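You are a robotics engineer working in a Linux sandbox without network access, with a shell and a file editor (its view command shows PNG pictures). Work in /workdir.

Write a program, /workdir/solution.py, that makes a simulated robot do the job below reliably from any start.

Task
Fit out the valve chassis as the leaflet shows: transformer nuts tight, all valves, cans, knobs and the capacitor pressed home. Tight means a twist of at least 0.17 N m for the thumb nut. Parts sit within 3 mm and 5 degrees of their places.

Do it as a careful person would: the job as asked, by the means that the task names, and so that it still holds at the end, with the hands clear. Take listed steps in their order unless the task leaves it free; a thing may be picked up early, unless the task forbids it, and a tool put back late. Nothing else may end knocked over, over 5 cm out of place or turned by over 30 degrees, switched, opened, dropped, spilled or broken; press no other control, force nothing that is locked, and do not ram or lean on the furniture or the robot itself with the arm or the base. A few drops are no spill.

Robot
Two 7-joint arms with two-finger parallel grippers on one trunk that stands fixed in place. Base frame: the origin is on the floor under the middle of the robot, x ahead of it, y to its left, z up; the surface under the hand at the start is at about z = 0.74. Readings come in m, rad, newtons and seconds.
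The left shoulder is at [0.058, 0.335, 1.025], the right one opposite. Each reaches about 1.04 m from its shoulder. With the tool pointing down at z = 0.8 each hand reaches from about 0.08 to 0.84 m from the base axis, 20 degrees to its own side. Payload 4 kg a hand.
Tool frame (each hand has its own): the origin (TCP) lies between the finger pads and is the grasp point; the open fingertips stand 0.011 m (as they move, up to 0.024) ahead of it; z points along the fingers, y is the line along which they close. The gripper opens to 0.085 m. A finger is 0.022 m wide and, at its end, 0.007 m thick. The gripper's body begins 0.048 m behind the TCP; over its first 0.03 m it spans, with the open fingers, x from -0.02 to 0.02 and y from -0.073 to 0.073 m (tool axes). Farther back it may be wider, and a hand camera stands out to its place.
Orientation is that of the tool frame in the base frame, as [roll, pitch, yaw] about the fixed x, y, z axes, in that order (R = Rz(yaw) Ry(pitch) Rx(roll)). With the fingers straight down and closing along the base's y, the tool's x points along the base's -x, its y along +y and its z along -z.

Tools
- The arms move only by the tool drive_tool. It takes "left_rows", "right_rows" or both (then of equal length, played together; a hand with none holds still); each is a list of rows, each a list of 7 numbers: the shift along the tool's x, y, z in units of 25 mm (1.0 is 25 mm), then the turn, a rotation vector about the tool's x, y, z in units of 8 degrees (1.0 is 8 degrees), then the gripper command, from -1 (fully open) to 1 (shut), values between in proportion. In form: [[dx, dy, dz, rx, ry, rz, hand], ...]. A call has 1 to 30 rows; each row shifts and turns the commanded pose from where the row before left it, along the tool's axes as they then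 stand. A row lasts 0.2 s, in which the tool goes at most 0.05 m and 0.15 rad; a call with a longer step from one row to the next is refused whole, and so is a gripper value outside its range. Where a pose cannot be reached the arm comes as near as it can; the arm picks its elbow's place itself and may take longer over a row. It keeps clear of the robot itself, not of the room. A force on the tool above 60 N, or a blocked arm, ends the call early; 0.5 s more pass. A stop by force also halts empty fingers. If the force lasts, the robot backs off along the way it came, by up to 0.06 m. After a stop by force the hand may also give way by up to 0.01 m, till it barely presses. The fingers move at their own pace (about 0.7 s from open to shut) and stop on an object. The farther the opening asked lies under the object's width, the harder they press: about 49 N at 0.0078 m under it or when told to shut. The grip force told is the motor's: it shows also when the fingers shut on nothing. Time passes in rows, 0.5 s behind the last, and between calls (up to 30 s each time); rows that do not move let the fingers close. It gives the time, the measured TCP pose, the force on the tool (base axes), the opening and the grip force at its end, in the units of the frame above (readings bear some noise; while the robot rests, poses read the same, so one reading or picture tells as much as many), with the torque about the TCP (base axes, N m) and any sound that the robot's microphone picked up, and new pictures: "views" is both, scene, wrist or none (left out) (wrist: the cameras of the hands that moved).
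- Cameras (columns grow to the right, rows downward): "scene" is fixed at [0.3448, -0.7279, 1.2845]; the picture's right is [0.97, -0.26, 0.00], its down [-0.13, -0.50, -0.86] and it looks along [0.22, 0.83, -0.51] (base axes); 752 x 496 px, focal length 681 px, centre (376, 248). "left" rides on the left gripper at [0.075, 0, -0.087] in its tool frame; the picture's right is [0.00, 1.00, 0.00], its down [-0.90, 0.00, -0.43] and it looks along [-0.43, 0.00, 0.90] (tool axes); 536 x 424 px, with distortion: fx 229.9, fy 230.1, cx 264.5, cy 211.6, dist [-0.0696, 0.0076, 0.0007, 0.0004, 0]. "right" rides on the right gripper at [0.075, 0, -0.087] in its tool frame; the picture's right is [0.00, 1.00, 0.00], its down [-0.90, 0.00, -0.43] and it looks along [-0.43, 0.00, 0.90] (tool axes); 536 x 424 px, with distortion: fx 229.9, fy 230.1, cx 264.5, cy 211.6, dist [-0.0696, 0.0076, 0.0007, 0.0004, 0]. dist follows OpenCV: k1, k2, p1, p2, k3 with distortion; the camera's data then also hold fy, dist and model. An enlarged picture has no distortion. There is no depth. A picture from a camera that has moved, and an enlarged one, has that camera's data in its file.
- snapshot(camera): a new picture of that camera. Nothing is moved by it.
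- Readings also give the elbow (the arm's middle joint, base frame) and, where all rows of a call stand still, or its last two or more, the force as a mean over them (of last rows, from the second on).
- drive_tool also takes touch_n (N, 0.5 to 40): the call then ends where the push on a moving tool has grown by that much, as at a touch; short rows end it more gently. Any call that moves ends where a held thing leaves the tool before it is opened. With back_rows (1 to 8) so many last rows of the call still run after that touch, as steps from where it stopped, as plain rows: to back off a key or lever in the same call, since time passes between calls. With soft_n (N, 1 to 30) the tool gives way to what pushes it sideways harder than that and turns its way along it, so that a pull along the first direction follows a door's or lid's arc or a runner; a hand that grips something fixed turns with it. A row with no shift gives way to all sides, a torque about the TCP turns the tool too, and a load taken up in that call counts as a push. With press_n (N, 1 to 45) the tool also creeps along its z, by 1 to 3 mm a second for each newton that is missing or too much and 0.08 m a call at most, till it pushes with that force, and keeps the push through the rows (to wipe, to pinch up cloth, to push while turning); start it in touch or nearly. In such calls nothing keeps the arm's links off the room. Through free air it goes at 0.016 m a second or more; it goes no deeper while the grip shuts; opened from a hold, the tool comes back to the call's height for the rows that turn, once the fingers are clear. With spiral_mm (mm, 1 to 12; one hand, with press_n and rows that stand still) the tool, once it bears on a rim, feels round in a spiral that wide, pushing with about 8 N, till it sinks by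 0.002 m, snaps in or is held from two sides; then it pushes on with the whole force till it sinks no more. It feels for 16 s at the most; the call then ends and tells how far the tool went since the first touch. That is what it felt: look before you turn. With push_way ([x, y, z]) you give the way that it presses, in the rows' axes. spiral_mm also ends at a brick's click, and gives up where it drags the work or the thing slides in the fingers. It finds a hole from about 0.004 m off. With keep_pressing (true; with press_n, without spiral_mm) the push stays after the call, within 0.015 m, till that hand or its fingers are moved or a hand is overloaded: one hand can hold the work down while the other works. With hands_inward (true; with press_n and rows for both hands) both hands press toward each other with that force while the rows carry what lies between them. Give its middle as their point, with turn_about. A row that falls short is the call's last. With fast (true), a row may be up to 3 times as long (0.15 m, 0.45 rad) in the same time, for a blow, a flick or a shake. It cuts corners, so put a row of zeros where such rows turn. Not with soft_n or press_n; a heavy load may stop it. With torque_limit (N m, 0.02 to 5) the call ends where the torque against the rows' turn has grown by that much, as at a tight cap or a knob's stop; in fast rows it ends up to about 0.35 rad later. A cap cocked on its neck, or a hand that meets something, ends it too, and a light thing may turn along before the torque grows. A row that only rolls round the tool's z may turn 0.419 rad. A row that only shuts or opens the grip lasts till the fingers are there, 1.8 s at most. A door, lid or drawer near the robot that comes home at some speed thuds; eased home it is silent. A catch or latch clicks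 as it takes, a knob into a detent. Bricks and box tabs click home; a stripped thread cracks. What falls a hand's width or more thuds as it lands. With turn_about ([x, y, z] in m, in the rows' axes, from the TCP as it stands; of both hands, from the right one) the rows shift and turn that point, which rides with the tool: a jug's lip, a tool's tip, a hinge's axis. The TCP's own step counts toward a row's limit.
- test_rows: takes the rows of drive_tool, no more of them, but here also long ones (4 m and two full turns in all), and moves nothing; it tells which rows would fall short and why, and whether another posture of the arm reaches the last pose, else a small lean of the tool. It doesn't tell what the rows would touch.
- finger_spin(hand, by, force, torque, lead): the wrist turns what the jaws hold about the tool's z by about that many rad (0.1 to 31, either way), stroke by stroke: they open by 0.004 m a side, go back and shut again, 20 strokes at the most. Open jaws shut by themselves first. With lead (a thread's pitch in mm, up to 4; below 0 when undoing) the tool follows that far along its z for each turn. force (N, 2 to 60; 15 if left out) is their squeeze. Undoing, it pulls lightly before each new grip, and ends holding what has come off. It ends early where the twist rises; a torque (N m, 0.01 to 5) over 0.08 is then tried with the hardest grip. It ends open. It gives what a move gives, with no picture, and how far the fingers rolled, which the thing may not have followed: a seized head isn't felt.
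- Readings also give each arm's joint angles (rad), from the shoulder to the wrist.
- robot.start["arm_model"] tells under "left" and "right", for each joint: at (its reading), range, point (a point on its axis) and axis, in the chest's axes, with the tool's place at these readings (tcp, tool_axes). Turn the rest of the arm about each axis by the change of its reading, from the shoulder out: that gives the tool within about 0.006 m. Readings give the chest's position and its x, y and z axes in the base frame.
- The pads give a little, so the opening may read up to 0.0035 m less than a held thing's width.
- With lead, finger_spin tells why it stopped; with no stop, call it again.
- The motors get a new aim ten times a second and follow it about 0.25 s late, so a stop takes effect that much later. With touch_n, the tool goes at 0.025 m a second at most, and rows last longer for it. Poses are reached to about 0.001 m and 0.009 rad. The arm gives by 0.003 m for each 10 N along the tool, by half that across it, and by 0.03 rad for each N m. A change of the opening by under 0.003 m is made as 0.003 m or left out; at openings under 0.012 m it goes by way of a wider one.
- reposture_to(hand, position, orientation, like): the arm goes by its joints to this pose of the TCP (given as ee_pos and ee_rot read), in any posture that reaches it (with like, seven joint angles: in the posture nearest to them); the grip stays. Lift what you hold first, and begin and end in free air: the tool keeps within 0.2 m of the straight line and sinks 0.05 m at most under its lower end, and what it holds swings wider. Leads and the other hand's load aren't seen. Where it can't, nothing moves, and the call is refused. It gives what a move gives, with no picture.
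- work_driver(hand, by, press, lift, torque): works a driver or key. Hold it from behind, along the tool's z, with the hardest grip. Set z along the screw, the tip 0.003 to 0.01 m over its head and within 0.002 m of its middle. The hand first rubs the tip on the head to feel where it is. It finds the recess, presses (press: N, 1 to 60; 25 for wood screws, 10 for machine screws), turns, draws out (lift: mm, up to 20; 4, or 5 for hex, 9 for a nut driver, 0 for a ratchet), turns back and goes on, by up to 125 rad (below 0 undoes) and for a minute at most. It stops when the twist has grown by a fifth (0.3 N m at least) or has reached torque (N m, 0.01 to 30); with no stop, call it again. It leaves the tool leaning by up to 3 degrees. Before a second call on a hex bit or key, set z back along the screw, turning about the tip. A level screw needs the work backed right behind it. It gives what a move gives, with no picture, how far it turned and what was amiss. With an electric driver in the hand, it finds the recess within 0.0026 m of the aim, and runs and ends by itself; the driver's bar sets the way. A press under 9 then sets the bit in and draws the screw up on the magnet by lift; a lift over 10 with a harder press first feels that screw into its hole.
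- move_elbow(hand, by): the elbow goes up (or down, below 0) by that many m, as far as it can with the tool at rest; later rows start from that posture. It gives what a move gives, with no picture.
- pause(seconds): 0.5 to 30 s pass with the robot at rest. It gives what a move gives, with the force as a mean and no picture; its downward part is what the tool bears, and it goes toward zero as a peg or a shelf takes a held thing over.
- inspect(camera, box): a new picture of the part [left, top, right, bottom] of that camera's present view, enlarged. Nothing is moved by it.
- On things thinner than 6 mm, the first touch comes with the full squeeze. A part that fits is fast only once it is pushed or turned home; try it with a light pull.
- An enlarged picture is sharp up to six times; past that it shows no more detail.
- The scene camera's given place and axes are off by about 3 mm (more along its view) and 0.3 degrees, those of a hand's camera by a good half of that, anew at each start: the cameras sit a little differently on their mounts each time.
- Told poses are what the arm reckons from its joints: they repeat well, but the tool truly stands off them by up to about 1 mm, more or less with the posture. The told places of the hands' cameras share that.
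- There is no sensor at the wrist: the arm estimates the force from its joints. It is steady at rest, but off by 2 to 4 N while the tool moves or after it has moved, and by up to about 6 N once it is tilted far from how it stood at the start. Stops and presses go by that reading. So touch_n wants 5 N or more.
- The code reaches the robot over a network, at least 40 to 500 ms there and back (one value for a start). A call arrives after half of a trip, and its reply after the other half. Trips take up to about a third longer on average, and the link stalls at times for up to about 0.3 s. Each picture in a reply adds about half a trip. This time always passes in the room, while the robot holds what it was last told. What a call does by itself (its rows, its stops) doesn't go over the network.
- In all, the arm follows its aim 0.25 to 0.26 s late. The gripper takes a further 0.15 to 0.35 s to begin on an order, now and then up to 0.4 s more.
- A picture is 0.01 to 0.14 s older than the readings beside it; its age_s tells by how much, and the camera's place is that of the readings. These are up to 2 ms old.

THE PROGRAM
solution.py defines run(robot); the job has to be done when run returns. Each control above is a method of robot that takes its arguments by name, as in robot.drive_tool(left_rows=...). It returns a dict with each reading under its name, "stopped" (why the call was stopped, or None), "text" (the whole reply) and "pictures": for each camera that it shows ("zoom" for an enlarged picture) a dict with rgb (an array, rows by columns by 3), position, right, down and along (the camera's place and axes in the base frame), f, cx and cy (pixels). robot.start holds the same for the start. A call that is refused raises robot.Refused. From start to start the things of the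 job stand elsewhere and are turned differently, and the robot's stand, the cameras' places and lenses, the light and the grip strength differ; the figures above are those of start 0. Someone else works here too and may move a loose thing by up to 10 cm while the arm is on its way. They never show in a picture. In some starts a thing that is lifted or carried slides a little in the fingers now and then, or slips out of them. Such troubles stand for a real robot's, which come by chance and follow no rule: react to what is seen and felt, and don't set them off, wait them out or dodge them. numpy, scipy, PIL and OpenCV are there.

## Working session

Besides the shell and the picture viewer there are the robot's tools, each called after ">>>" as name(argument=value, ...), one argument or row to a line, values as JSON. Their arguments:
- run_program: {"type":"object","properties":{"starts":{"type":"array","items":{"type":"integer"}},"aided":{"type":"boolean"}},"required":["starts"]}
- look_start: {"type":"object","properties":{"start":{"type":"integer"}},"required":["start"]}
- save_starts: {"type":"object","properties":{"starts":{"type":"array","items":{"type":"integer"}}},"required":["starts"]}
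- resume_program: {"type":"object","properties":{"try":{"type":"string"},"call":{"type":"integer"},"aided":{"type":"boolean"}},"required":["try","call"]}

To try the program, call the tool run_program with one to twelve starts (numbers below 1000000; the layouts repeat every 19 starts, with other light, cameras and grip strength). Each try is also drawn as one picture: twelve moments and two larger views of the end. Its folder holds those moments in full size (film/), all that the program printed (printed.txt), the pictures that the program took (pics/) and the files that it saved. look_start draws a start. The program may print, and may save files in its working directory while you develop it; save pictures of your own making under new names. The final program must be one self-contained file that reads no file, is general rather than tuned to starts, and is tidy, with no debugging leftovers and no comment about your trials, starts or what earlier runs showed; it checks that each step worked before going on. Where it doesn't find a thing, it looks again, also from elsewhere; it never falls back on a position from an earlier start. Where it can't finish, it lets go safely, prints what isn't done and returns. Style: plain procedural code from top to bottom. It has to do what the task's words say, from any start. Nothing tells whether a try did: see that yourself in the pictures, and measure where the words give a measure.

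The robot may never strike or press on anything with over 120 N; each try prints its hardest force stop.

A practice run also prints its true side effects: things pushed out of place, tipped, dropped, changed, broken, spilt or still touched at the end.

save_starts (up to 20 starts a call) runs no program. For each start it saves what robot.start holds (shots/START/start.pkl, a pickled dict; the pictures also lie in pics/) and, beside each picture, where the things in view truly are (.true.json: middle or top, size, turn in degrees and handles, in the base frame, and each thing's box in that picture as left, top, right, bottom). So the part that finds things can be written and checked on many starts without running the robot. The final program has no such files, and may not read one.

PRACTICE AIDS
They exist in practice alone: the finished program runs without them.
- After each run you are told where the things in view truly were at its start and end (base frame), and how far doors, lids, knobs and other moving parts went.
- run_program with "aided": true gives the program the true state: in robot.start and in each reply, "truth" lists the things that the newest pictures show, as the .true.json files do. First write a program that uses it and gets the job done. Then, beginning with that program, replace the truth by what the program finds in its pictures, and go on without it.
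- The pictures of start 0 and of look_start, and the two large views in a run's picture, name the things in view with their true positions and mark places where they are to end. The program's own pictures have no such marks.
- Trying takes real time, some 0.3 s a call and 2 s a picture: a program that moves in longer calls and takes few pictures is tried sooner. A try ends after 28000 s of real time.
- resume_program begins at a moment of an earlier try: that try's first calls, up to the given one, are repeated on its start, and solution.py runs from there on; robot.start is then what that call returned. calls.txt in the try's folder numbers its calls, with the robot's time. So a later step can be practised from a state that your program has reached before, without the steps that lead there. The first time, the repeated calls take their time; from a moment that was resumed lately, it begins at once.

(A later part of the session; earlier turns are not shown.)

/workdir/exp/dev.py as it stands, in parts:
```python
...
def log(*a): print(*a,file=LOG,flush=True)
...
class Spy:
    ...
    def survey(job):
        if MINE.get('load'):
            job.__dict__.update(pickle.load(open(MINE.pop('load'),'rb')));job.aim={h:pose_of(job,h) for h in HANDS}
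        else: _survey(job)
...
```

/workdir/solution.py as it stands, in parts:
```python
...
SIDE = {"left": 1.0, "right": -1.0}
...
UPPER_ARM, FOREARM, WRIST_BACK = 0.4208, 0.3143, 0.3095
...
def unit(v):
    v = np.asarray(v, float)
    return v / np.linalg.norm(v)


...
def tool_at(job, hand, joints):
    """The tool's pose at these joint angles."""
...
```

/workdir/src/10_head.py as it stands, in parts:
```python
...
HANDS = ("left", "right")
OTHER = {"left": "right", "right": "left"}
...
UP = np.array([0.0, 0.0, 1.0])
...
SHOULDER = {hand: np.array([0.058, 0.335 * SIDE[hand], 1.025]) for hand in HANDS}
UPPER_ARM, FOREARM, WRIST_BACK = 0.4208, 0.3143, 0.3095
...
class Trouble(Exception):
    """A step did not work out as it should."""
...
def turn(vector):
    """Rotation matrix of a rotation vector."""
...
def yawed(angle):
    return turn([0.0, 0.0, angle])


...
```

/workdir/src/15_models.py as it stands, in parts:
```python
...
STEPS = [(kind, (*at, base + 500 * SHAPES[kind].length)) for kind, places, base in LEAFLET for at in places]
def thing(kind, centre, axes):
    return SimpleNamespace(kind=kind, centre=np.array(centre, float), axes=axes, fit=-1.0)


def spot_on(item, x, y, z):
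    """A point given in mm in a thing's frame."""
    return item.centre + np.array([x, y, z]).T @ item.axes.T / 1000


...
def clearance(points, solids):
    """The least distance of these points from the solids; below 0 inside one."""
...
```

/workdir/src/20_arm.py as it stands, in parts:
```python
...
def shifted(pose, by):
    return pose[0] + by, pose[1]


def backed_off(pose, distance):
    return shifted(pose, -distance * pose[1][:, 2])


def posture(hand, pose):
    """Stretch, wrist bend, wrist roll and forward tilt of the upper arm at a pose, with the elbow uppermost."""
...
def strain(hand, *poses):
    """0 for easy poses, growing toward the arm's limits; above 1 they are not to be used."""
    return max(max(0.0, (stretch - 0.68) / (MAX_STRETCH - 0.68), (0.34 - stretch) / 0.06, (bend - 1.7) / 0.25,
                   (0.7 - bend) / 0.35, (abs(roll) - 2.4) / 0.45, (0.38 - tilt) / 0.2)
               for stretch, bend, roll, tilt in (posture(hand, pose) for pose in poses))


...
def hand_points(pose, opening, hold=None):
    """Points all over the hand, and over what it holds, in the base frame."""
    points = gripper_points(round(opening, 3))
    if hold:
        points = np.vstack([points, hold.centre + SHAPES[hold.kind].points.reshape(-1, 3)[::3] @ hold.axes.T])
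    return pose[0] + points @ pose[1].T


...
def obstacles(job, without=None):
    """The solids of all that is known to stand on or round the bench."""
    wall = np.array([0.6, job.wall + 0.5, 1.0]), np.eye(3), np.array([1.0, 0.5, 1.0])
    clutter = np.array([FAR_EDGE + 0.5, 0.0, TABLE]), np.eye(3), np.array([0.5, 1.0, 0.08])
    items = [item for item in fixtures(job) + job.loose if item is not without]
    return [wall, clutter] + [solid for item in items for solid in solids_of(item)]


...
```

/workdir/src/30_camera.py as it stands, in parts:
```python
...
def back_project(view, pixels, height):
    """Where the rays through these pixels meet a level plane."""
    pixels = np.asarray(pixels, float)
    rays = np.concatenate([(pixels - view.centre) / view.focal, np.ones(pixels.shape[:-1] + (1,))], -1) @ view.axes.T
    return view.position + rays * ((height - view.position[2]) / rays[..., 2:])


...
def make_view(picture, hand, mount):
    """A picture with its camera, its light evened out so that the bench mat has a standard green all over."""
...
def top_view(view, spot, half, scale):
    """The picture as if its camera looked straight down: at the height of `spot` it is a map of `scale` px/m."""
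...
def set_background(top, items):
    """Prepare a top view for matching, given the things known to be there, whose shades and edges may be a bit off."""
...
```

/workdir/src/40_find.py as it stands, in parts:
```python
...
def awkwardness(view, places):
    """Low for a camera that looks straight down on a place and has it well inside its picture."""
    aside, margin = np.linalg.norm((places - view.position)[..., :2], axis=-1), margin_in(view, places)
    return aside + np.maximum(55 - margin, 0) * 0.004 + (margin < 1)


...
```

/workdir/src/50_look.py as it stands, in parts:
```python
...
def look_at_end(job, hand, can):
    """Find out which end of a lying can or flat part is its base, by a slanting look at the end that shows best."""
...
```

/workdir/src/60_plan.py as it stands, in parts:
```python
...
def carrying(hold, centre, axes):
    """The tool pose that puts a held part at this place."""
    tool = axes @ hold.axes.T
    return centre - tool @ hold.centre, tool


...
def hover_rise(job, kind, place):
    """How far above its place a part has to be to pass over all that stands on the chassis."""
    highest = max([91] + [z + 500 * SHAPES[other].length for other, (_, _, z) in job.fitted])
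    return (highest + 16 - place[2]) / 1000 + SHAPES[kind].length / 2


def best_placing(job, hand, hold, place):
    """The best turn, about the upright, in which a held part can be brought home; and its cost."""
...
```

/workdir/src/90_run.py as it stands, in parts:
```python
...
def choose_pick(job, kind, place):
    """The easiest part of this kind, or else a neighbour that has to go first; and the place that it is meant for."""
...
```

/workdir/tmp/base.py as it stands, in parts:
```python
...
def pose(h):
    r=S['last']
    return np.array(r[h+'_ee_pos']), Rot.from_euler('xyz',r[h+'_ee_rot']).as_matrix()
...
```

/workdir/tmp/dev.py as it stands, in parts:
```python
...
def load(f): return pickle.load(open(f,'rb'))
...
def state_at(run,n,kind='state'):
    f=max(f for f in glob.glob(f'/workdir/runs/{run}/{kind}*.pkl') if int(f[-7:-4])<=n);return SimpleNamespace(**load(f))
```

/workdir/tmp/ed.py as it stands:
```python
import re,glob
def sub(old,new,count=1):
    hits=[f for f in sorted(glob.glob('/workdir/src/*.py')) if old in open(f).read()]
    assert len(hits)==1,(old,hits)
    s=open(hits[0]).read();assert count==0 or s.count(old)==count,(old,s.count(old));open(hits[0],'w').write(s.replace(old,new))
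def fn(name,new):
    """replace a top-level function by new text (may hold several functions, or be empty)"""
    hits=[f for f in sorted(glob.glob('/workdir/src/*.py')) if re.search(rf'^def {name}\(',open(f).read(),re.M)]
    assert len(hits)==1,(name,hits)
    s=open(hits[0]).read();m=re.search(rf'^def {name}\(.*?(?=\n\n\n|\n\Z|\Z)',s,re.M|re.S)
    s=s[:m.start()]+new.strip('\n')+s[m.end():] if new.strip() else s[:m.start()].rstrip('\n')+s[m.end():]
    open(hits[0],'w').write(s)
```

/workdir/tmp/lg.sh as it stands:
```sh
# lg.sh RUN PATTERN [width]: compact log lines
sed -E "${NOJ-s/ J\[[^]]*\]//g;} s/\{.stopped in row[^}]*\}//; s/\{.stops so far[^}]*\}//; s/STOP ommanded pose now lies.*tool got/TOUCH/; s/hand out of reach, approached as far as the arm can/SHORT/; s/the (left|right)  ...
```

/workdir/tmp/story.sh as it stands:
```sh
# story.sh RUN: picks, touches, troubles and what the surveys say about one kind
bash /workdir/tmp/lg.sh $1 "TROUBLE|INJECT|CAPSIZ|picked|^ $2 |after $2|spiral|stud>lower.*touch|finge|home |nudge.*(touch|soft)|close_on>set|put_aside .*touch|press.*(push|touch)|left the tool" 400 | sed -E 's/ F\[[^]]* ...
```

```bash
cd /workdir && free -m; nproc; cat /sys/fs/cgroup/memory.max /sys/fs/cgroup/memory.events /sys/fs/cgroup/memory.peak 2>/dev/null; dmesg 2>/dev/null | tail -5; cat > tmp/replay.py <<'EOF'
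import faulthandler,resource;faulthandler.enable()
exec(open('/workdir/tmp/dev.py').read())
r=sys.argv[1]
P=[load(f) for f in sorted(glob.glob(f'/workdir/runs/{r}/pic0[0-4]*.pkl'))];P=[p for p in P if 'survey' in p['fn']]
job = SimpleNamespace(robot=None, now=None, chassis=None, furniture=[], loose=[], fitted=[], wall=0.67, ghosts=[], failed_grasps=[], sweeps=0, calibrated=False, mount={hand: np.zeros(6) for hand in HANDS})
def mem(s): print(s,round(time.process_time()),'s peak MB',resource.getrusage(0).ru_maxrss//1024,flush=True)
sweep=lambda job:[make_view(p,p['hand'],job.mount[p['hand']]) for p in P if 'sweep' in p['fn']]
calibration_views=lambda job:[make_view(p,p['hand'],job.mount[p['hand']]) for p in P if 'calib' in p['fn']]
for name in ('locate_chassis','find_bench','fit_chassis','find_large','strange_spots','likeliest_set','find_parts'):
    def w(f,name):
        def g(*a,**k): r=f(*a,**k);mem(name);return r
        return g
    globals()[name]=w(globals()[name],name)
mem('start');survey(job);print(len(job.loose))
EOF
python3 tmp/replay.py 029_start200
```

```text
               total        used        free      shared  buff/cache   available
Mem:            3984         351        3557          13         308        3633
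Swap:              0           0           0
2
start 1 s peak MB 106
find_large 4 s peak MB 565
fit_chassis 5 s peak MB 565
locate_chassis 5 s peak MB 565
find_bench 7 s peak MB 565
fit_chassis 8 s peak MB 565
fit_chassis 9 s peak MB 565
find_large 13 s peak MB 660
find_large 17 s peak MB 707
strange_spots 20 s peak MB 707
likeliest_set 29 s peak MB 707
likeliest_set 29 s peak MB 707
find_parts 31 s peak MB 707
18
```

```bash
cd /workdir && cat > tmp/e9.py <<'EOF'
exec(open('/workdir/tmp/ed.py').read())
fn('bench_map','''
def bench_map(views, height, scale, known=()):
    """All pictures joined into one map at this height, each place taken from the camera nearest above it.

    It also tells how strange a place looks, beside the known things, to any camera near by, and to which."""
    middle, half = np.array([0.63, 0.08, height]), np.array([0.39, 0.74])
    whole = top_view(views[0], middle, half, scale)
    rows, columns = whole.seen.shape
    whole.position, whole.focal, whole.centre = middle + 100 * UP, 100 * scale, np.array([columns // 2, rows // 2])
    whole.places = back_project(whole, np.dstack(np.meshgrid(np.arange(columns), np.arange(rows))), height)
    whole.strange, whole.witness = np.zeros((rows, columns), np.float32), np.zeros((rows, columns), int)
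    awkward = np.array([awkwardness(view, whole.places).astype(np.float32) for view in views])
    nearest, least = awkward.argmin(0), awkward.min(0)
    for i, view in enumerate(views):
        top = set_background(top_view(view, middle, half, scale), known)
        whole.image[nearest == i], whole.seen[nearest == i] = top.image[nearest == i], top.seen[nearest == i]
        stranger = (top.rest > whole.strange) & (awkward[i] < least + 0.05)
        whole.strange[stranger], whole.witness[stranger] = top.rest[stranger], i
    return set_background(whole, [])
''')
EOF
cat >> tmp/replay.py <<'EOF'
print(job.chassis.centre,job.wall,[(f.kind,f.centre) for f in job.furniture],np.sum([p.centre for p in job.loose],axis=0),sum(p.fit for p in job.loose))
EOF
python3 tmp/replay.py 029_start200 | tail -1 & sleep 5; python3 tmp/e9.py; python3 tmp/replay.py 029_start200 | tail -4; wait
```

```text
[0.4674 0.1203 0.74  ] 0.752 [('leaflet', array([0.801, 0.123, 0.74 ])), ('small rack', array([0.5701, 0.4062, 0.7475])), ('large rack', array([ 0.6008, -0.2072,  0.7475]))] [12.0571  1.4457 13.5465] 14.368249535560608
likeliest_set 28 s peak MB 295
find_parts 30 s peak MB 295
18
[0.4674 0.1203 0.74  ] 0.752 [('leaflet', array([0.801, 0.123, 0.74 ])), ('small rack', array([0.5701, 0.4062, 0.7475])), ('large rack', array([ 0.6008, -0.2072,  0.7475]))] [12.0571  1.4457 13.5465] 14.368249535560608
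```

```bash
cd /workdir && grep -h "would meet" runs/0*/log.txt | sed -E 's/ F\[[^]]*\]//g; s/  +/ /g' | sed -E 's/.*(the arm would meet [a-z ]*).*/\1/' | sort | uniq -c; grep -c "would meet" runs/0*/log.txt | grep -v ':0'; grep -h "would meet" runs/0[012]*/log.txt | grep -v look_at_end | sed -E 's/ F\[[^]]*\]//g; s/  +/ /g; s/\{.*(right|left) hand out of.*would meet/ \1 meets/; s/ w0[.0-9]* g[.0-9]*//g' | cut -c1-200 | head -20; cat > tmp/v.py <<'EOF'
exec(open('/workdir/tmp/dev.py').read())
job=state_at('029_start205',351);job.now={h+'_width':.04 for h in HANDS}
def send(job,hand,pose):
    w=backed_off(pose,WRIST_BACK)[0];print(hand,pose[0],'z',pose[1][:,2],'wrist',w,'to other shoulder',np.linalg.norm(w-SHOULDER[OTHER[hand]]),'posture',np.round(posture(hand,pose),2));raise Trouble()
plan,goal=choose_pick(job,*STEPS[14]);print(plan.hand,plan.cost,plan.part.centre,plan.way.pose[0],plan.way.pose[1][:,2],plan.receiving is not None)
try: look_at_end(job,plan.hand,plan.part)
except Trouble: pass
EOF
python3 tmp/v.py
```

```text
     25 the arm would meet the other arm
     14 the arm would meet the robot
runs/022_start110/log.txt:3
runs/029_start205/log.txt:36
right 5.230511144771415 [0.4808 0.3008 0.753 ] [0.4592 0.3008 0.7678] [ 0.5    0.    -0.866] True
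right [0.3342 0.3008 0.8533] z [ 0.5759  0.     -0.8176] wrist [0.156  0.3008 1.1064] to other shoulder 0.13191038022500287 posture [0.65 1.12 1.72 1.03]
```

```bash
cd /workdir && grep -h "would meet" runs/022_start110/log.txt | sed -E 's/ F\[[^]]*\]//g; s/  +/ /g' | cut -c1-330; grep -h "would meet the robot" runs/029_start205/log.txt | sed -E 's/ F\[[^]]*\]//g; s/  +/ /g' | cut -c1-330 | head -4; grep -h "out of reach" runs/02[2-9]_*/log.txt | grep -v "would meet" | sed -E "s/^[0-9]+ [0-9.]+ ([a-z_>]*) .*row [0-9]+: ([^;]*);.*/\1 \2/" | sort | uniq -c | sort -rn | head -20; bash tmp/story.sh 029_start204 nut | sed -n 7,16p; bash tmp/story.sh 029_start206 nut | sed -n 14,24p;  bash tmp/lg.sh 029_start206 "." 250 | grep -B16 "out of reach" | cut -c1-220
```

```text
346 1158.2 pick>look_at_end>travel drive 17 L [0.4397 0.4604 0.979 ] w0.0334 g0.1 R [0.3365 0.2948 0.8552] w0.0395 g0.0 {'right hand out of reach, approached as far as the arm can': 'row 17 (row 17: the arm would meet the other arm; short by 0.006 m and 0.0 rad)'}
347 1159.4 pick>look_at_end>travel drive 1 R [0.3367 0.2946 0.8551] w0.0395 g0.0 {'right hand out of reach, approached as far as the arm can': 'row 1 (row 1: the arm would meet the other arm; short by 0.006 m and 0.017 rad)'}
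348 1160.5 pick>look_at_end>travel drive 1 R [0.3367 0.2946 0.855 ] w0.0395 g0.0 {'right hand out of reach, approached as far as the arm can': 'row 1 (row 1: the arm would meet the other arm; short by 0.006 m and 0.0 rad)'}
538 1421.6 pick>look_at_end>travel drive 1 R [0.3472 0.2779 0.8566] w0.0404 g0.0 J[ 1.64 1.01 0.58 1.13 0.13 0.95 -1.42] {'right hand out of reach, approached as far as the arm can': "row 1 (row 1: the arm would meet the robot's body; short by 0.026 m and 0.017 rad)", 'stops so far': 1}
539 1422.6 pick>look_at_end>travel drive 1 R [0.3473 0.2779 0.8565] w0.0404 g0.0 J[ 1.64 1.01 0.58 1.13 0.13 0.95 -1.42] {'right hand out of reach, approached as far as the arm can': "row 1 (row 1: the arm would meet the robot's body; short by 0.026 m and 0.017 rad)", 'stops so far': 1}
567 1477.0 pick>look_at_end>travel drive 20 L [0.4407 0.4594 0.9796] w0.0596 g0.1 J[ 0.36 0.38 0.95 1.76 -0.33 1.17 0.69] R [0.3468 0.2771 0.8573] w0.0404 g0.0 J[ 1.63 1. 0.54 1.14 0.17 0.94 -1.44] {'right hand out of reach, approached as far as the arm can': "row 20 (row 20: the arm would meet the robot's body; short by 0.027 m
568 1477.9 pick>look_at_end>travel drive 1 R [0.3469 0.2771 0.8572] w0.0404 g0.0 J[ 1.63 1. 0.54 1.14 0.17 0.94 -1.44] {'right hand out of reach, approached as far as the arm can': "row 1 (row 1: the arm would meet the robot's body; short by 0.027 m and 0.017 rad)", 'stops so far': 1}
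     34 free_hands>put_aside>travel joint 6, 7 at its end (1 is at the shoulder)
      3 pick>travel joint 7 at its end (1 is at the shoulder)
      2 hand_over>travel joint 6, 7 at its end (1 is at the shoulder)
      2 free_hands>put_aside>travel joint 7 at its end (1 is at the shoulder)
      1 travel>untangle joint 5, 7 at its end (1 is at the shoulder)
      1 travel>untangle joint 1, 3 at its end (1 is at the shoulder)
      1 hand_over>travel joint 7 at its end (1 is at the shoulder)
      1 !!! TROUBLE the place of the tall valve is out of reach
 after nut [.686 .3724 .748] ax[0. 0. 1.] fit .92
53 139.9 close_on>set_grip 1 L [.6863 .3727 .7665] w.0 g39.2 
!!! TROUBLE the jaws did not close on a nut
 nut [.6788 .3048 .748] ax[0. 0. 1.] fit .93
 nut [.7201 .2921 .748] ax[0. 0. 1.] fit .90
 after nut [.6799 .3047 .748] ax[0. 0. 1.] fit .93
87 210.3 close_on>set_grip 1 L [.68 .304 .766] w.0241 g49.1 
 picked left cost .7 way .0 aside False hold nut [0. 0. .0176] ax[0. 0. -1.]
 home [.3911 .118 .846]
93 221.1 lower 7  L [.3912 .118 .8517] w.0232 g49.0 TOUCH 
66 306.5 finge 0  L [.3725 .1969 .8503] w.0352 g.1 {fingers rolled: 15.708, strokes: 6}
67 346.0 finge 0  L [.3724 .1973 .8503] w.0352 g.0 STOP the twist at the wrist rose to the torque asked for {fingers rolled: 5.393, strokes: 4}
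 after nut [.7692 .5324 .748] ax[0. 0. 1.] fit .92
73 356.5 close_on>set_grip 1 L [.765 .53 .7665] w.0 g44.7 
!!! TROUBLE the jaws did not close on a nut
 nut [.8472 .5574 .748] ax[0. 0. 1.] fit .81
 after nut [.8463 .5573 .748] ax[0. 0. 1.] fit .81
107 422.1 close_on>set_grip 1 L [.8366 .5607 .7666] w.0248 g56.6 
 picked left cost 13.2 way 1.2 aside True hold nut [-.0025 -0. .0215] ax[.5 0. -.87]
110 429.4 put_aside 9  L [.6942 .4285 .7663] w.0248 g56.5 TOUCH 
 after nut [.6999 .4189 .748] ax[0. 0. 1.] fit -1.00
193 794.1 withdraw 6 L [.4825 .2829 .9543] F[1.4, -1.6, -1.2] w.03 g.0 
=== STEP 6 tall valve call 193 real 1155
194 798.5 travel 8 L [.6978 .0498 .8331] F[.2, -2.2, -1.7] w.036 g.0 
 before tall valve [.6961 .0304 .751] ax[-.94 -.33 0.] fit .74
195 look_closely>look PIC left
 after tall valve [.6945 .0289 .751] ax[-.94 -.35 0.] fit .74
196 801.4 pick 1 L [.705 .0449 .8044] F[1.0, -2.2, -1.7] w.036 g.1 
197 803.7 feel_toward 7 {touch_n: 10} L [.7072 .0381 .7701] F[1.5, -.4, -1.0] w.036 g.0 
198 805.3 close_on>set_grip 1 L [.7073 .0383 .7706] F[1.1, -.6, -1.0] w.0215 g56.8 
 picked left cost 8.5 way 1.5 aside False hold tall valve [-.0155 0. .0201] ax[-1. -0. -0.] fit -1.00 recv tall valve [-.0029 0. .0264] ax[.28 0. -.96] fit -1.00
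199 807.3 lift 6 {touch_n: 9} L [.7076 .0379 .7957] F[.3, -1.8, -.1] w.0215 g56.8 
200 811.4 hand_over>travel 11 L [.6094 -.0259 .8226] F[1.1, -2.6, -1.6] w.0215 g56.4 R [.6056 -.1129 .8822] F[-2.0, 2.1, 1.9] w.0505 g.1 
201 814.9 hand_over>feel_toward 13 {touch_n: 10} R [.6061 -.0688 .8395] F[-1.3, 1.7, .6] w.0505 g.1 
202 816.7 hand_over>close_on>set_grip 1 R [.6061 -.0698 .8391] F[-.9, .4, .9] w.0215 g56.8 
203 818.2 hand_over>let_go>set_grip 1 L [.6095 -.0253 .823] F[1.2, -2.1, -1.2] w.0413 g.1 
204 819.5 hand_over 2 L [.6102 .0178 .8661] F[1.7, -2.1, .0] w.0413 g.0 
!!! TROUBLE the place of the tall valve is out of reach
```

```bash
cd /workdir && cat > tmp/joints.py <<'EOF'
import re,glob,sys,numpy as np
np.set_printoptions(suppress=True,precision=2,linewidth=200)
SH={'L':np.array([.058,.335,1.025]),'R':np.array([.058,-.335,1.025])}
from scipy.spatial.transform import Rotation as Ro
def wrist(h,j):
    R=Ro.from_euler('ZY',j[:2]).as_matrix();e=SH[h]+R@[0,0,.4208];R=R@Ro.from_euler('ZY',j[2:4]).as_matrix();return e,e+R@[0,0,.3143]
for f in sorted(glob.glob(f'/workdir/runs/{sys.argv[1]}_*/log.txt')):
    J={'L':[],'R':[]};P={'L':[],'R':[]};un=0
    for l in open(f):
        un+='untangle' in l
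        for h,p,j in re.findall(r'([LR]) \[([^]]*)\] F[^J]*J\[([^]]*)\]',l): J[h].append(np.array(j.split(),float));P[h].append(np.array(p.split(),float))
    if len(J['L'])<30: continue
    for h in 'LR':
        j=np.array(J[h]);w=np.array([wrist(h,a)[1] for a in j]);e=np.array([wrist(h,a)[0] for a in j]);s=1 if h=='L' else -1
        d=np.hypot(w[:,0]-.058,np.maximum(s*w[:,1],0))
        print(f[-11:-8],h,'min',j.min(0),'max',j.max(0),'|j3|>1: %.2f'%(abs(j[:,2])>1).mean(),'d %.2f'%d.min(),'ez %.2f'%e[:,2].min(),un)
EOF
python3 tmp/joints.py 029; python3 - <<'EOF'
import pickle,numpy as np,glob
s=pickle.load(open(sorted(glob.glob('/workdir/shots/*/start.pkl'))[0],'rb'));print(np.round(s['arm_model']['left']['range'],2).tolist())
EOF
```

```text
201 L min [-0.78  0.23 -1.08  0.38 -1.71  0.6  -1.86] max [0.91 1.33 0.93 2.03 0.85 1.62 2.99] |j3|>1: 0.01 d 0.23 ez 1.13 1
201 R min [-1.15  0.29 -1.57  0.62 -0.82  0.38 -2.04] max [0.86 1.57 0.42 2.09 1.05 1.65 1.73] |j3|>1: 0.13 d 0.36 ez 1.03 1
202 L min [-0.78  0.25 -1.01  0.27 -1.5   0.42 -2.01] max [1.06 1.44 1.41 1.93 0.71 1.77 2.8 ] |j3|>1: 0.07 d 0.17 ez 1.08 5
202 R min [-1.17  0.28 -1.84  0.39 -1.08 -0.35 -1.97] max [1.1  1.5  0.76 2.13 1.32 1.73 1.67] |j3|>1: 0.27 d 0.12 ez 1.05 5
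203 L min [-0.96  0.24 -0.99  0.44 -1.03  0.16 -2.28] max [1.08 1.29 0.5  2.09 0.7  1.61 2.88] |j3|>1: 0.00 d 0.10 ez 1.14 0
203 R min [-0.91  0.28 -0.95  0.52 -0.78  0.17 -2.47] max [1.44 1.27 0.8  2.1  0.79 1.59 1.94] |j3|>1: 0.00 d 0.04 ez 1.15 0
204 L min [-0.96  0.24 -1.24  0.45 -1.11  0.23 -2.13] max [1.02 1.33 0.55 2.04 0.95 1.6  3.03] |j3|>1: 0.04 d 0.07 ez 1.13 0
204 R min [-0.92  0.28 -1.06  0.46 -0.79  0.48 -1.93] max [0.93 1.31 0.69 1.91 0.81 1.65 1.94] |j3|>1: 0.02 d 0.29 ez 1.13 0
205 L min [-0.42  0.23 -1.    0.42 -1.08 -0.01 -1.79] max [1.14 1.23 1.18 2.15 0.71 1.7  2.86] |j3|>1: 0.05 d 0.30 ez 1.17 7
205 R min [-1.25  0.23 -1.82  0.47 -0.82  0.52 -1.99] max [1.65 1.58 0.64 2.08 1.5  1.81 1.73] |j3|>1: 0.21 d 0.08 ez 1.02 7
206 L min [-0.76  0.25 -1.64  0.34 -0.92  0.35 -2.53] max [0.68 1.33 0.39 2.22 1.12 1.62 3.06] |j3|>1: 0.02 d 0.02 ez 1.13 0
206 R min [-0.54  0.24 -0.79  0.46 -1.68  0.21 -1.96] max [1.36 1.42 1.23 2.02 0.62 1.59 2.21] |j3|>1: 0.09 d 0.03 ez 1.09 0
207 L min [-0.65  0.24 -0.92  0.35 -1.25  0.28 -1.96] max [1.69 1.38 0.79 2.02 0.66 1.61 2.92] |j3|>1: 0.00 d 0.25 ez 1.10 5
207 R min [-1.18  0.28 -1.57  0.49 -2.36 -1.49 -1.95] max [0.91 1.4  0.15 2.15 1.49 1.68 2.74] |j3|>1: 0.26 d 0.40 ez 1.10 5
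208 L min [-0.62  0.23 -1.03  0.33 -1.45  0.53 -1.98] max [0.93 1.34 1.14 1.77 0.84 1.66 2.88] |j3|>1: 0.02 d 0.25 ez 1.12 0
208 R min [-1.06  0.36 -1.43  0.44 -0.32  0.3  -2.35] max [ 0.63  1.53 -0.    1.95  1.01  1.63  1.56] |j3|>1: 0.17 d 0.55 ez 1.04 0
209 L min [-1.06  0.23 -1.24  0.46 -1.14  0.23 -2.3 ] max [0.98 1.49 0.46 2.01 0.95 1.64 3.06] |j3|>1: 0.05 d 0.03 ez 1.06 0
209 R min [-0.95  0.27 -1.19  0.37 -0.89  0.36 -1.92] max [0.96 1.43 0.38 1.9  0.48 1.71 1.94] |j3|>1: 0.02 d 0.32 ez 1.08 0
[[-3.05, 3.05], [-2.2, 2.2], [-3.05, 3.05], [0.03, 2.53], [-3.05, 3.05], [-2.04, 2.04], [-3.05, 3.05]]
```

```bash
cd /workdir; grep -n -B6 -A6 "move_elbow" tmp/src_run023/*.py runs/025_start55/solution.py | cut -c1-200 | head -50; grep -h "move_" runs/02*/log.txt | sed -E 's/ F\[[^]]*\]//g; s/  +/ /g' | cut -c1-200 | head -5; NOJ= bash tmp/lg.sh 029_start207 "R \[" 600 | sed -E 's/ L \[.*J\[[^]]*\] R/ R/; s/ F\[[^]]*\]//; s/ w\.[0-9]+ g[.0-9]+//; s/\{.*//' | grep -B14 -m1 untangle | cut -c1-130
```

```text
75 332.7 find_chassis_again>travel 12 R [.5704 .0831 1.0397] J[.57 .71 -.26 .9 .18 1.31 -.09] 
77 334.2 find_chassis_again>travel 2 R [.4877 .1019 1.05] J[.67 .67 -.28 .92 .19 1.45 -.09] 
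79 336.4 find_chassis_again>travel 2 R [.4035 .1257 1.0543] J[.79 .67 -.31 .9 .19 1.59 -.1] 
81 341.0 travel 13 R [.4415 -.4584 .9797] J[-.24 .29 .12 1.74 -.04 1.12 .38] 
103 577.1 hand_over>travel 9 R [.5423 -.1584 .8793] J[-.63 .78 -.78 2.12 -1.61 .25 1.52] 
104 579.8 hand_over>feel_toward 10 
105 581.7 hand_over>close_on>set_grip 1 R [.5432 -.1228 .844] J[-.38 .8 -.56 2.15 -2.06 .4 1.9] 
108 588.5 travel 13 R [.6368 .1978 .9177] J[.43 1.19 -1.2 .77 -1.94 -1.21 2.74] 
110 589.8 approach 1 R [.6369 .1976 .9183] J[.43 1.19 -1.2 .77 -1.94 -1.21 2.74] 
111 591.0 lower 2 R [.637 .1975 .8722] J[.41 1.24 -1.17 .84 -1.9 -1.13 2.68] 
112 592.8 lower 7 
113 594.5 press>push 5 
114 596.0 let_go>set_grip 1 R [.6354 .1954 .8536] J[.38 1.24 -1.15 .94 -1.86 -1.05 2.61] 
115 597.6 withdraw 4 R [.6343 .1954 .9067] J[.42 1.2 -1.19 .81 -1.93 -1.19 2.71] 
116 601.6 travel>untangle 15 R [.4415 -.4602 1.0005] J[-1.18 .78 -1.57 1.67 -2.36 -1.49 2.68] 
```

```bash
cd /workdir && grep -l move_elbow runs/*/solution.py | tr '\n' ' ' | cut -c1-400; echo; f=$(grep -l move_elbow runs/*/solution.py | tail -1); grep -B7 -A4 move_elbow $f | head -30; grep -h "move_" runs/*/log.txt | sed -E 's/ F\[[^]]*\]//g; s/  +/ /g' | cut -c1-200 | head -5; cat > tmp/joints.py <<'EOF'
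exec(open('/workdir/tmp/dev.py').read())
import re
st=load(sorted(glob.glob('/workdir/shots/*/start.pkl'))[0]);job=SimpleNamespace(robot=SimpleNamespace(start=st))
def geo(hand,j):
    pose=tool_at(job,hand,j);w=backed_off(pose,WRIST_BACK)[0];ez=1.025+UPPER_ARM*np.cos(j[1]);s,b,r,t=posture(hand,pose)
    line=unit(w-SHOULDER[hand]);e=UPPER_ARM*np.array([np.sin(j[1])*np.cos(j[0]),-SIDE[hand]*np.sin(j[1])*np.sin(j[0]),np.cos(j[1])])
    up=unit(UP-line*line[2]);sw=np.arctan2(e@np.cross(up,line),e@up)*SIDE[hand]
    return w,1.025+UPPER_ARM*np.cos(t)-ez,sw,b,r
for f in sorted(glob.glob(f'/workdir/runs/{sys.argv[1]}*/log.txt')):
    J={'L':[],'R':[]}
    for l in open(f):
        for h,p,j in re.findall(r'([LR]) \[([^]]*)\] F[^J]*J\[([^]]*)\]',l): J[h].append((int(l.split()[0]),np.array(j.split(),float)))
    if len(J['L'])<30: continue
    for h,hand in zip('LR',HANDS):
        G=[geo(hand,j) for n,j in J[h]];w=np.array([g[0] for g in G]);sag=np.array([g[1] for g in G]);sw=np.array([g[2] for g in G])
        d=np.hypot(w[:,0]-.058,np.maximum(SIDE[hand]*w[:,1],0))
        print(f[-11:-8],h,'d %.2f'%d.min(),'sag max %.2f'%sag.max(),'swivel by tenth',np.round([a.mean() for a in np.array_split(sw,10)],1),'range %.1f %.1f'%(sw.min(),sw.max()))
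EOF
python3 tmp/joints.py 029
```

```text
runs/013_start19/solution.py runs/013_start22/solution.py runs/013_start29/solution.py runs/013_start36/solution.py runs/014_start19/solution.py runs/014_start22/solution.py runs/014_start29/solution.py runs/014_start36/solution.py runs/015_start19/solution.py 

        others = [job.aim[OTHER[due[0]]], goals[due[0]]]
        paths = {hand: route(job, hand, goals[hand], other) for hand, other in zip(due, others)}
        for group in [{hand: paths[hand]} for hand in due] if len(due) == 2 and would_meet(job, paths) else [paths]:
            if drive(job, group):
                raise Trouble("an arm was stopped on its way")
        for hand in due:
            if job.now[hand + "_elbow"][2] < SHOULDER[hand][2]:
                job.now = job.robot.move_elbow(hand=hand, by=0.4)
    if any(apart(job.aim[hand], goal)[0] > 0.01 for hand, goal in goals.items()):
        raise Trouble("an arm did not get where it should")


201 L d 0.40 sag max 0.08 swivel by tenth [ 0.1  0.3  0.3  0.2  0.  -0.2 -0.3 -0.4 -0.4 -0.4] range -0.8 0.8
201 R d 0.35 sag max 0.22 swivel by tenth [ 0.3  0.3  0.5  0.6  0.7  0.9  0.6  0.8  0.2 -0. ] range -0.2 1.6
202 L d 0.40 sag max 0.13 swivel by tenth [ 0.4  0.3  0.2  0.  -0.2 -0.3 -0.4 -0.7 -0.6 -0.5] range -1.3 0.8
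202 R d 0.35 sag max 0.21 swivel by tenth [ 0.3 -0.2 -0.2  0.5  0.5  0.7  0.9  1.2  0.6 -0.2] range -0.5 1.5
203 L d 0.34 sag max 0.09 swivel by tenth [-0.2  0.   0.1  0.1  0.3  0.1  0.   0.1  0.3  0.4] range -0.4 0.9
203 R d 0.10 sag max 0.09 swivel by tenth [ 0.3  0.4  0.4  0.2  0.1 -0.   0.1  0.1  0.1 -0.1] range -0.5 0.9
204 L d 0.33 sag max 0.12 swivel by tenth [ 0.1  0.2  0.2  0.4  0.2  0.1 -0.1  0.2  0.4  0.5] range -0.4 1.0
204 R d 0.33 sag max 0.10 swivel by tenth [ 0.2  0.2  0.1  0.   0.2  0.4  0.5  0.6  0.5 -0.1] range -0.6 1.0
205 L d 0.38 sag max 0.11 swivel by tenth [-0.   0.2  0.3 -0.   0.  -0.2 -0.4 -0.5 -0.5 -0.6] range -0.7 0.9
205 R d 0.10 sag max 0.23 swivel by tenth [ 0.2  0.7  0.5  0.7  1.   0.8  1.  -0.1 -0.1 -0.3] range -0.5 1.6
206 L d 0.36 sag max 0.20 swivel by tenth [0.2 0.4 0.4 0.3 0.1 0.1 0.2 0.2 0.1 0.1] range -0.3 1.3
206 R d 0.31 sag max 0.11 swivel by tenth [ 0.1  0.1  0.2 -0.5 -0.4 -0.1 -0.1 -0.4 -0.5 -0.4] range -1.1 0.7
207 L d 0.14 sag max 0.05 swivel by tenth [ 0.2  0.2  0.1  0.1 -0.2 -0.  -0.2 -0.1  0.2 -0.1] range -0.5 0.7
207 R d 0.31 sag max 0.19 swivel by tenth [0.1 0.6 0.6 0.5 0.7 0.6 0.8 1.  0.9 0.6] range -0.1 1.2
208 L d 0.39 sag max 0.07 swivel by tenth [-0.1  0.1 -0.   0.3  0.1 -0.1 -0.3 -0.5 -0.5 -0.4] range -0.7 0.8
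208 R d 0.35 sag max 0.18 swivel by tenth [0.5 0.5 0.5 0.7 0.9 0.7 0.4 0.8 0.6 0.7] range 0.0 1.4
209 L d 0.38 sag max 0.15 swivel by tenth [-0.   0.1  0.4  0.3  0.1  0.   0.3  0.7  0.3  0.3] range -0.4 1.2
209 R d 0.31 sag max 0.12 swivel by tenth [0.1 0.  0.  0.4 0.5 0.1 0.3 0.1 0.2 0.1] range -0.1 1.2
```

```bash
cd /workdir && cp -r src tmp/src_run029 && cat > tmp/v.py <<'EOF'
exec(open('/workdir/tmp/dev.py').read())
job=state_at('029_start206',193);job.now={h+'_width':.04 for h in HANDS};kind,place=STEPS[6]
plan,goal=choose_pick(job,kind,place);print(plan.hand,plan.cost,plan.part.centre)
hold=plan.receiving;hand=OTHER[plan.hand];print(hold.centre,hold.axes[:,2],best_placing(job,hand,hold,place))
rise=hover_rise(job,kind,place);solids=obstacles(job)
for angle in np.radians(np.arange(0,360,15)):
    pose=carrying(hold,spot_on(job.chassis,*place),job.chassis.axes@yawed(angle));above=shifted(pose,(rise-.01)*UP)
    if strain(hand,pose,above)<1.3: print(round(np.degrees(angle)),round(strain(hand,pose),3),round(strain(hand,above),3),np.round(posture(hand,above),3),round(clearance(hand_points(pose,.03),solids),4))
EOF
python3 tmp/v.py; grep -n "effort(\|strain(\|travel(\|send(" src/*.py | cut -c1-170
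```

```text
left 10.21894365183575 [0.6961 0.0304 0.751 ]
[-0.0077  0.      0.0336] [ 0.4067  0.     -0.9135] (0.39290623404184805, 3.6651914291880923)
165 0.815 1.221 [0.743 1.617 0.989 1.269] 0.0136
180 0.3 0.722 [0.718 1.312 0.786 1.084] 0.0218
195 0.0 0.362 [0.699 1.136 0.499 0.994] 0.0136
210 0.0 0.179 [0.689 1.054 0.158 0.956] 0.0079
225 0.0 0.191 [ 0.69   1.059 -0.202  0.958] 0.0043
240 0.0 0.397 [ 0.701  1.152 -0.538  1.001] -0.001
255 0.356 0.776 [ 0.72   1.342 -0.816  1.101] 0.0011
270 0.885 1.289 [ 0.747  1.628 -1.021  1.271] 0.004
src/20_arm.py:38:def strain(hand, *poses):
src/20_arm.py:232:def travel(job, goals):
src/20_arm.py:249:def send(job, hand, goal):
src/20_arm.py:251:    travel(job, {OTHER[hand]: parked(OTHER[hand]), hand: goal})
src/50_look.py:22:    return min(poses, key=lambda pose: max(strain(hand, pose), 0.8))
src/50_look.py:34:            travel(job, {hand: viewpoint(hand, spots[hand], 0.36) for hand in HANDS})
src/50_look.py:46:            send(job, hand, viewpoint(hand, spot, 0.27, roll))
src/50_look.py:74:        send(job, hand, viewpoint(hand, spot, 0.36))
src/50_look.py:106:            cost = 10 * strain(hand, pose) ** 4 + 1000 * hidden + abs(aside) + apart(job.aim[hand], pose)[1]
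src/50_look.py:111:    send(job, hand, pose)
src/60_plan.py:79:def effort(hand, *poses):
src/60_plan.py:80:    load = strain(hand, *poses)
src/60_plan.py:105:        cost = effort(hand, pose, above) + overreach(hand, above, hold.kind) + 0.2 * abs(posture(hand, pose)[2])
src/60_plan.py:157:            cost = way.cost + effort(hand, way.pose, hover, lifted) + overreach(hand, lifted, part.kind)
src/60_plan.py:182:        cost = effort(hand, *poses) + 3 * abs(pitch) + abs(unit(shift) @ axes[:, 1])
src/60_plan.py:204:        cost = effort(giver, giving) + effort(taker, taking, shifted(taking, beyond_top)) + 10 * z
src/60_plan.py:226:            options.append((cost + effort(hand, pose, shifted(pose, 0.05 * UP)) + turning, pose))
src/70_act.py:51:            send(job, plan.hand, plan.hover)
src/70_act.py:78:    send(job, hand, shifted(pose, 0.06 * UP))
src/70_act.py:88:    send(job, hand, shifted(pose, 0.03 * UP))
src/70_act.py:100:    travel(job, {giver: giving, taker: waiting})
src/70_act.py:122:        send(job, hand, within_reach(hand, shifted(planned, rise)))
src/90_run.py:70:        travel(job, {hand: parked(hand) for hand in HANDS})
```

```bash
cd /workdir && cat > tmp/v.py <<'EOF'
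exec(open('/workdir/tmp/dev.py').read())
job=state_at('029_start206',193);job.now={h+'_width':.04 for h in HANDS};kind,place=STEPS[6]
hold=thing(kind,[-.0029,0,.0264],turn([0,np.pi-np.radians(16),0]));hand='right';print(hold.axes[:,2],best_placing(job,hand,hold,place))
rise=hover_rise(job,kind,place);solids=obstacles(job)
for angle in np.radians(np.arange(0,360,15)):
    pose=carrying(hold,spot_on(job.chassis,*place),job.chassis.axes@yawed(angle));above=shifted(pose,(rise-.01)*UP)
    if strain(hand,pose,above)<1.3: print(round(np.degrees(angle)),round(strain(hand,pose),3),round(strain(hand,above),3),np.round(posture(hand,above),3),round(clearance(hand_points(pose,.03),solids),4))
EOF
python3 tmp/v.py
```

```text
[ 0.2756  0.     -0.9613] (2.019681997975559, 3.6651914291880923)
195 0.686 1.113 [0.738 1.596 0.406 1.257] 0.0156
210 0.564 0.996 [0.732 1.486 0.128 1.187] 0.0094
225 0.572 1.004 [ 0.732  1.494 -0.163  1.192] 0.0013
240 0.709 1.136 [ 0.739  1.599 -0.44   1.258] -0.0027
```

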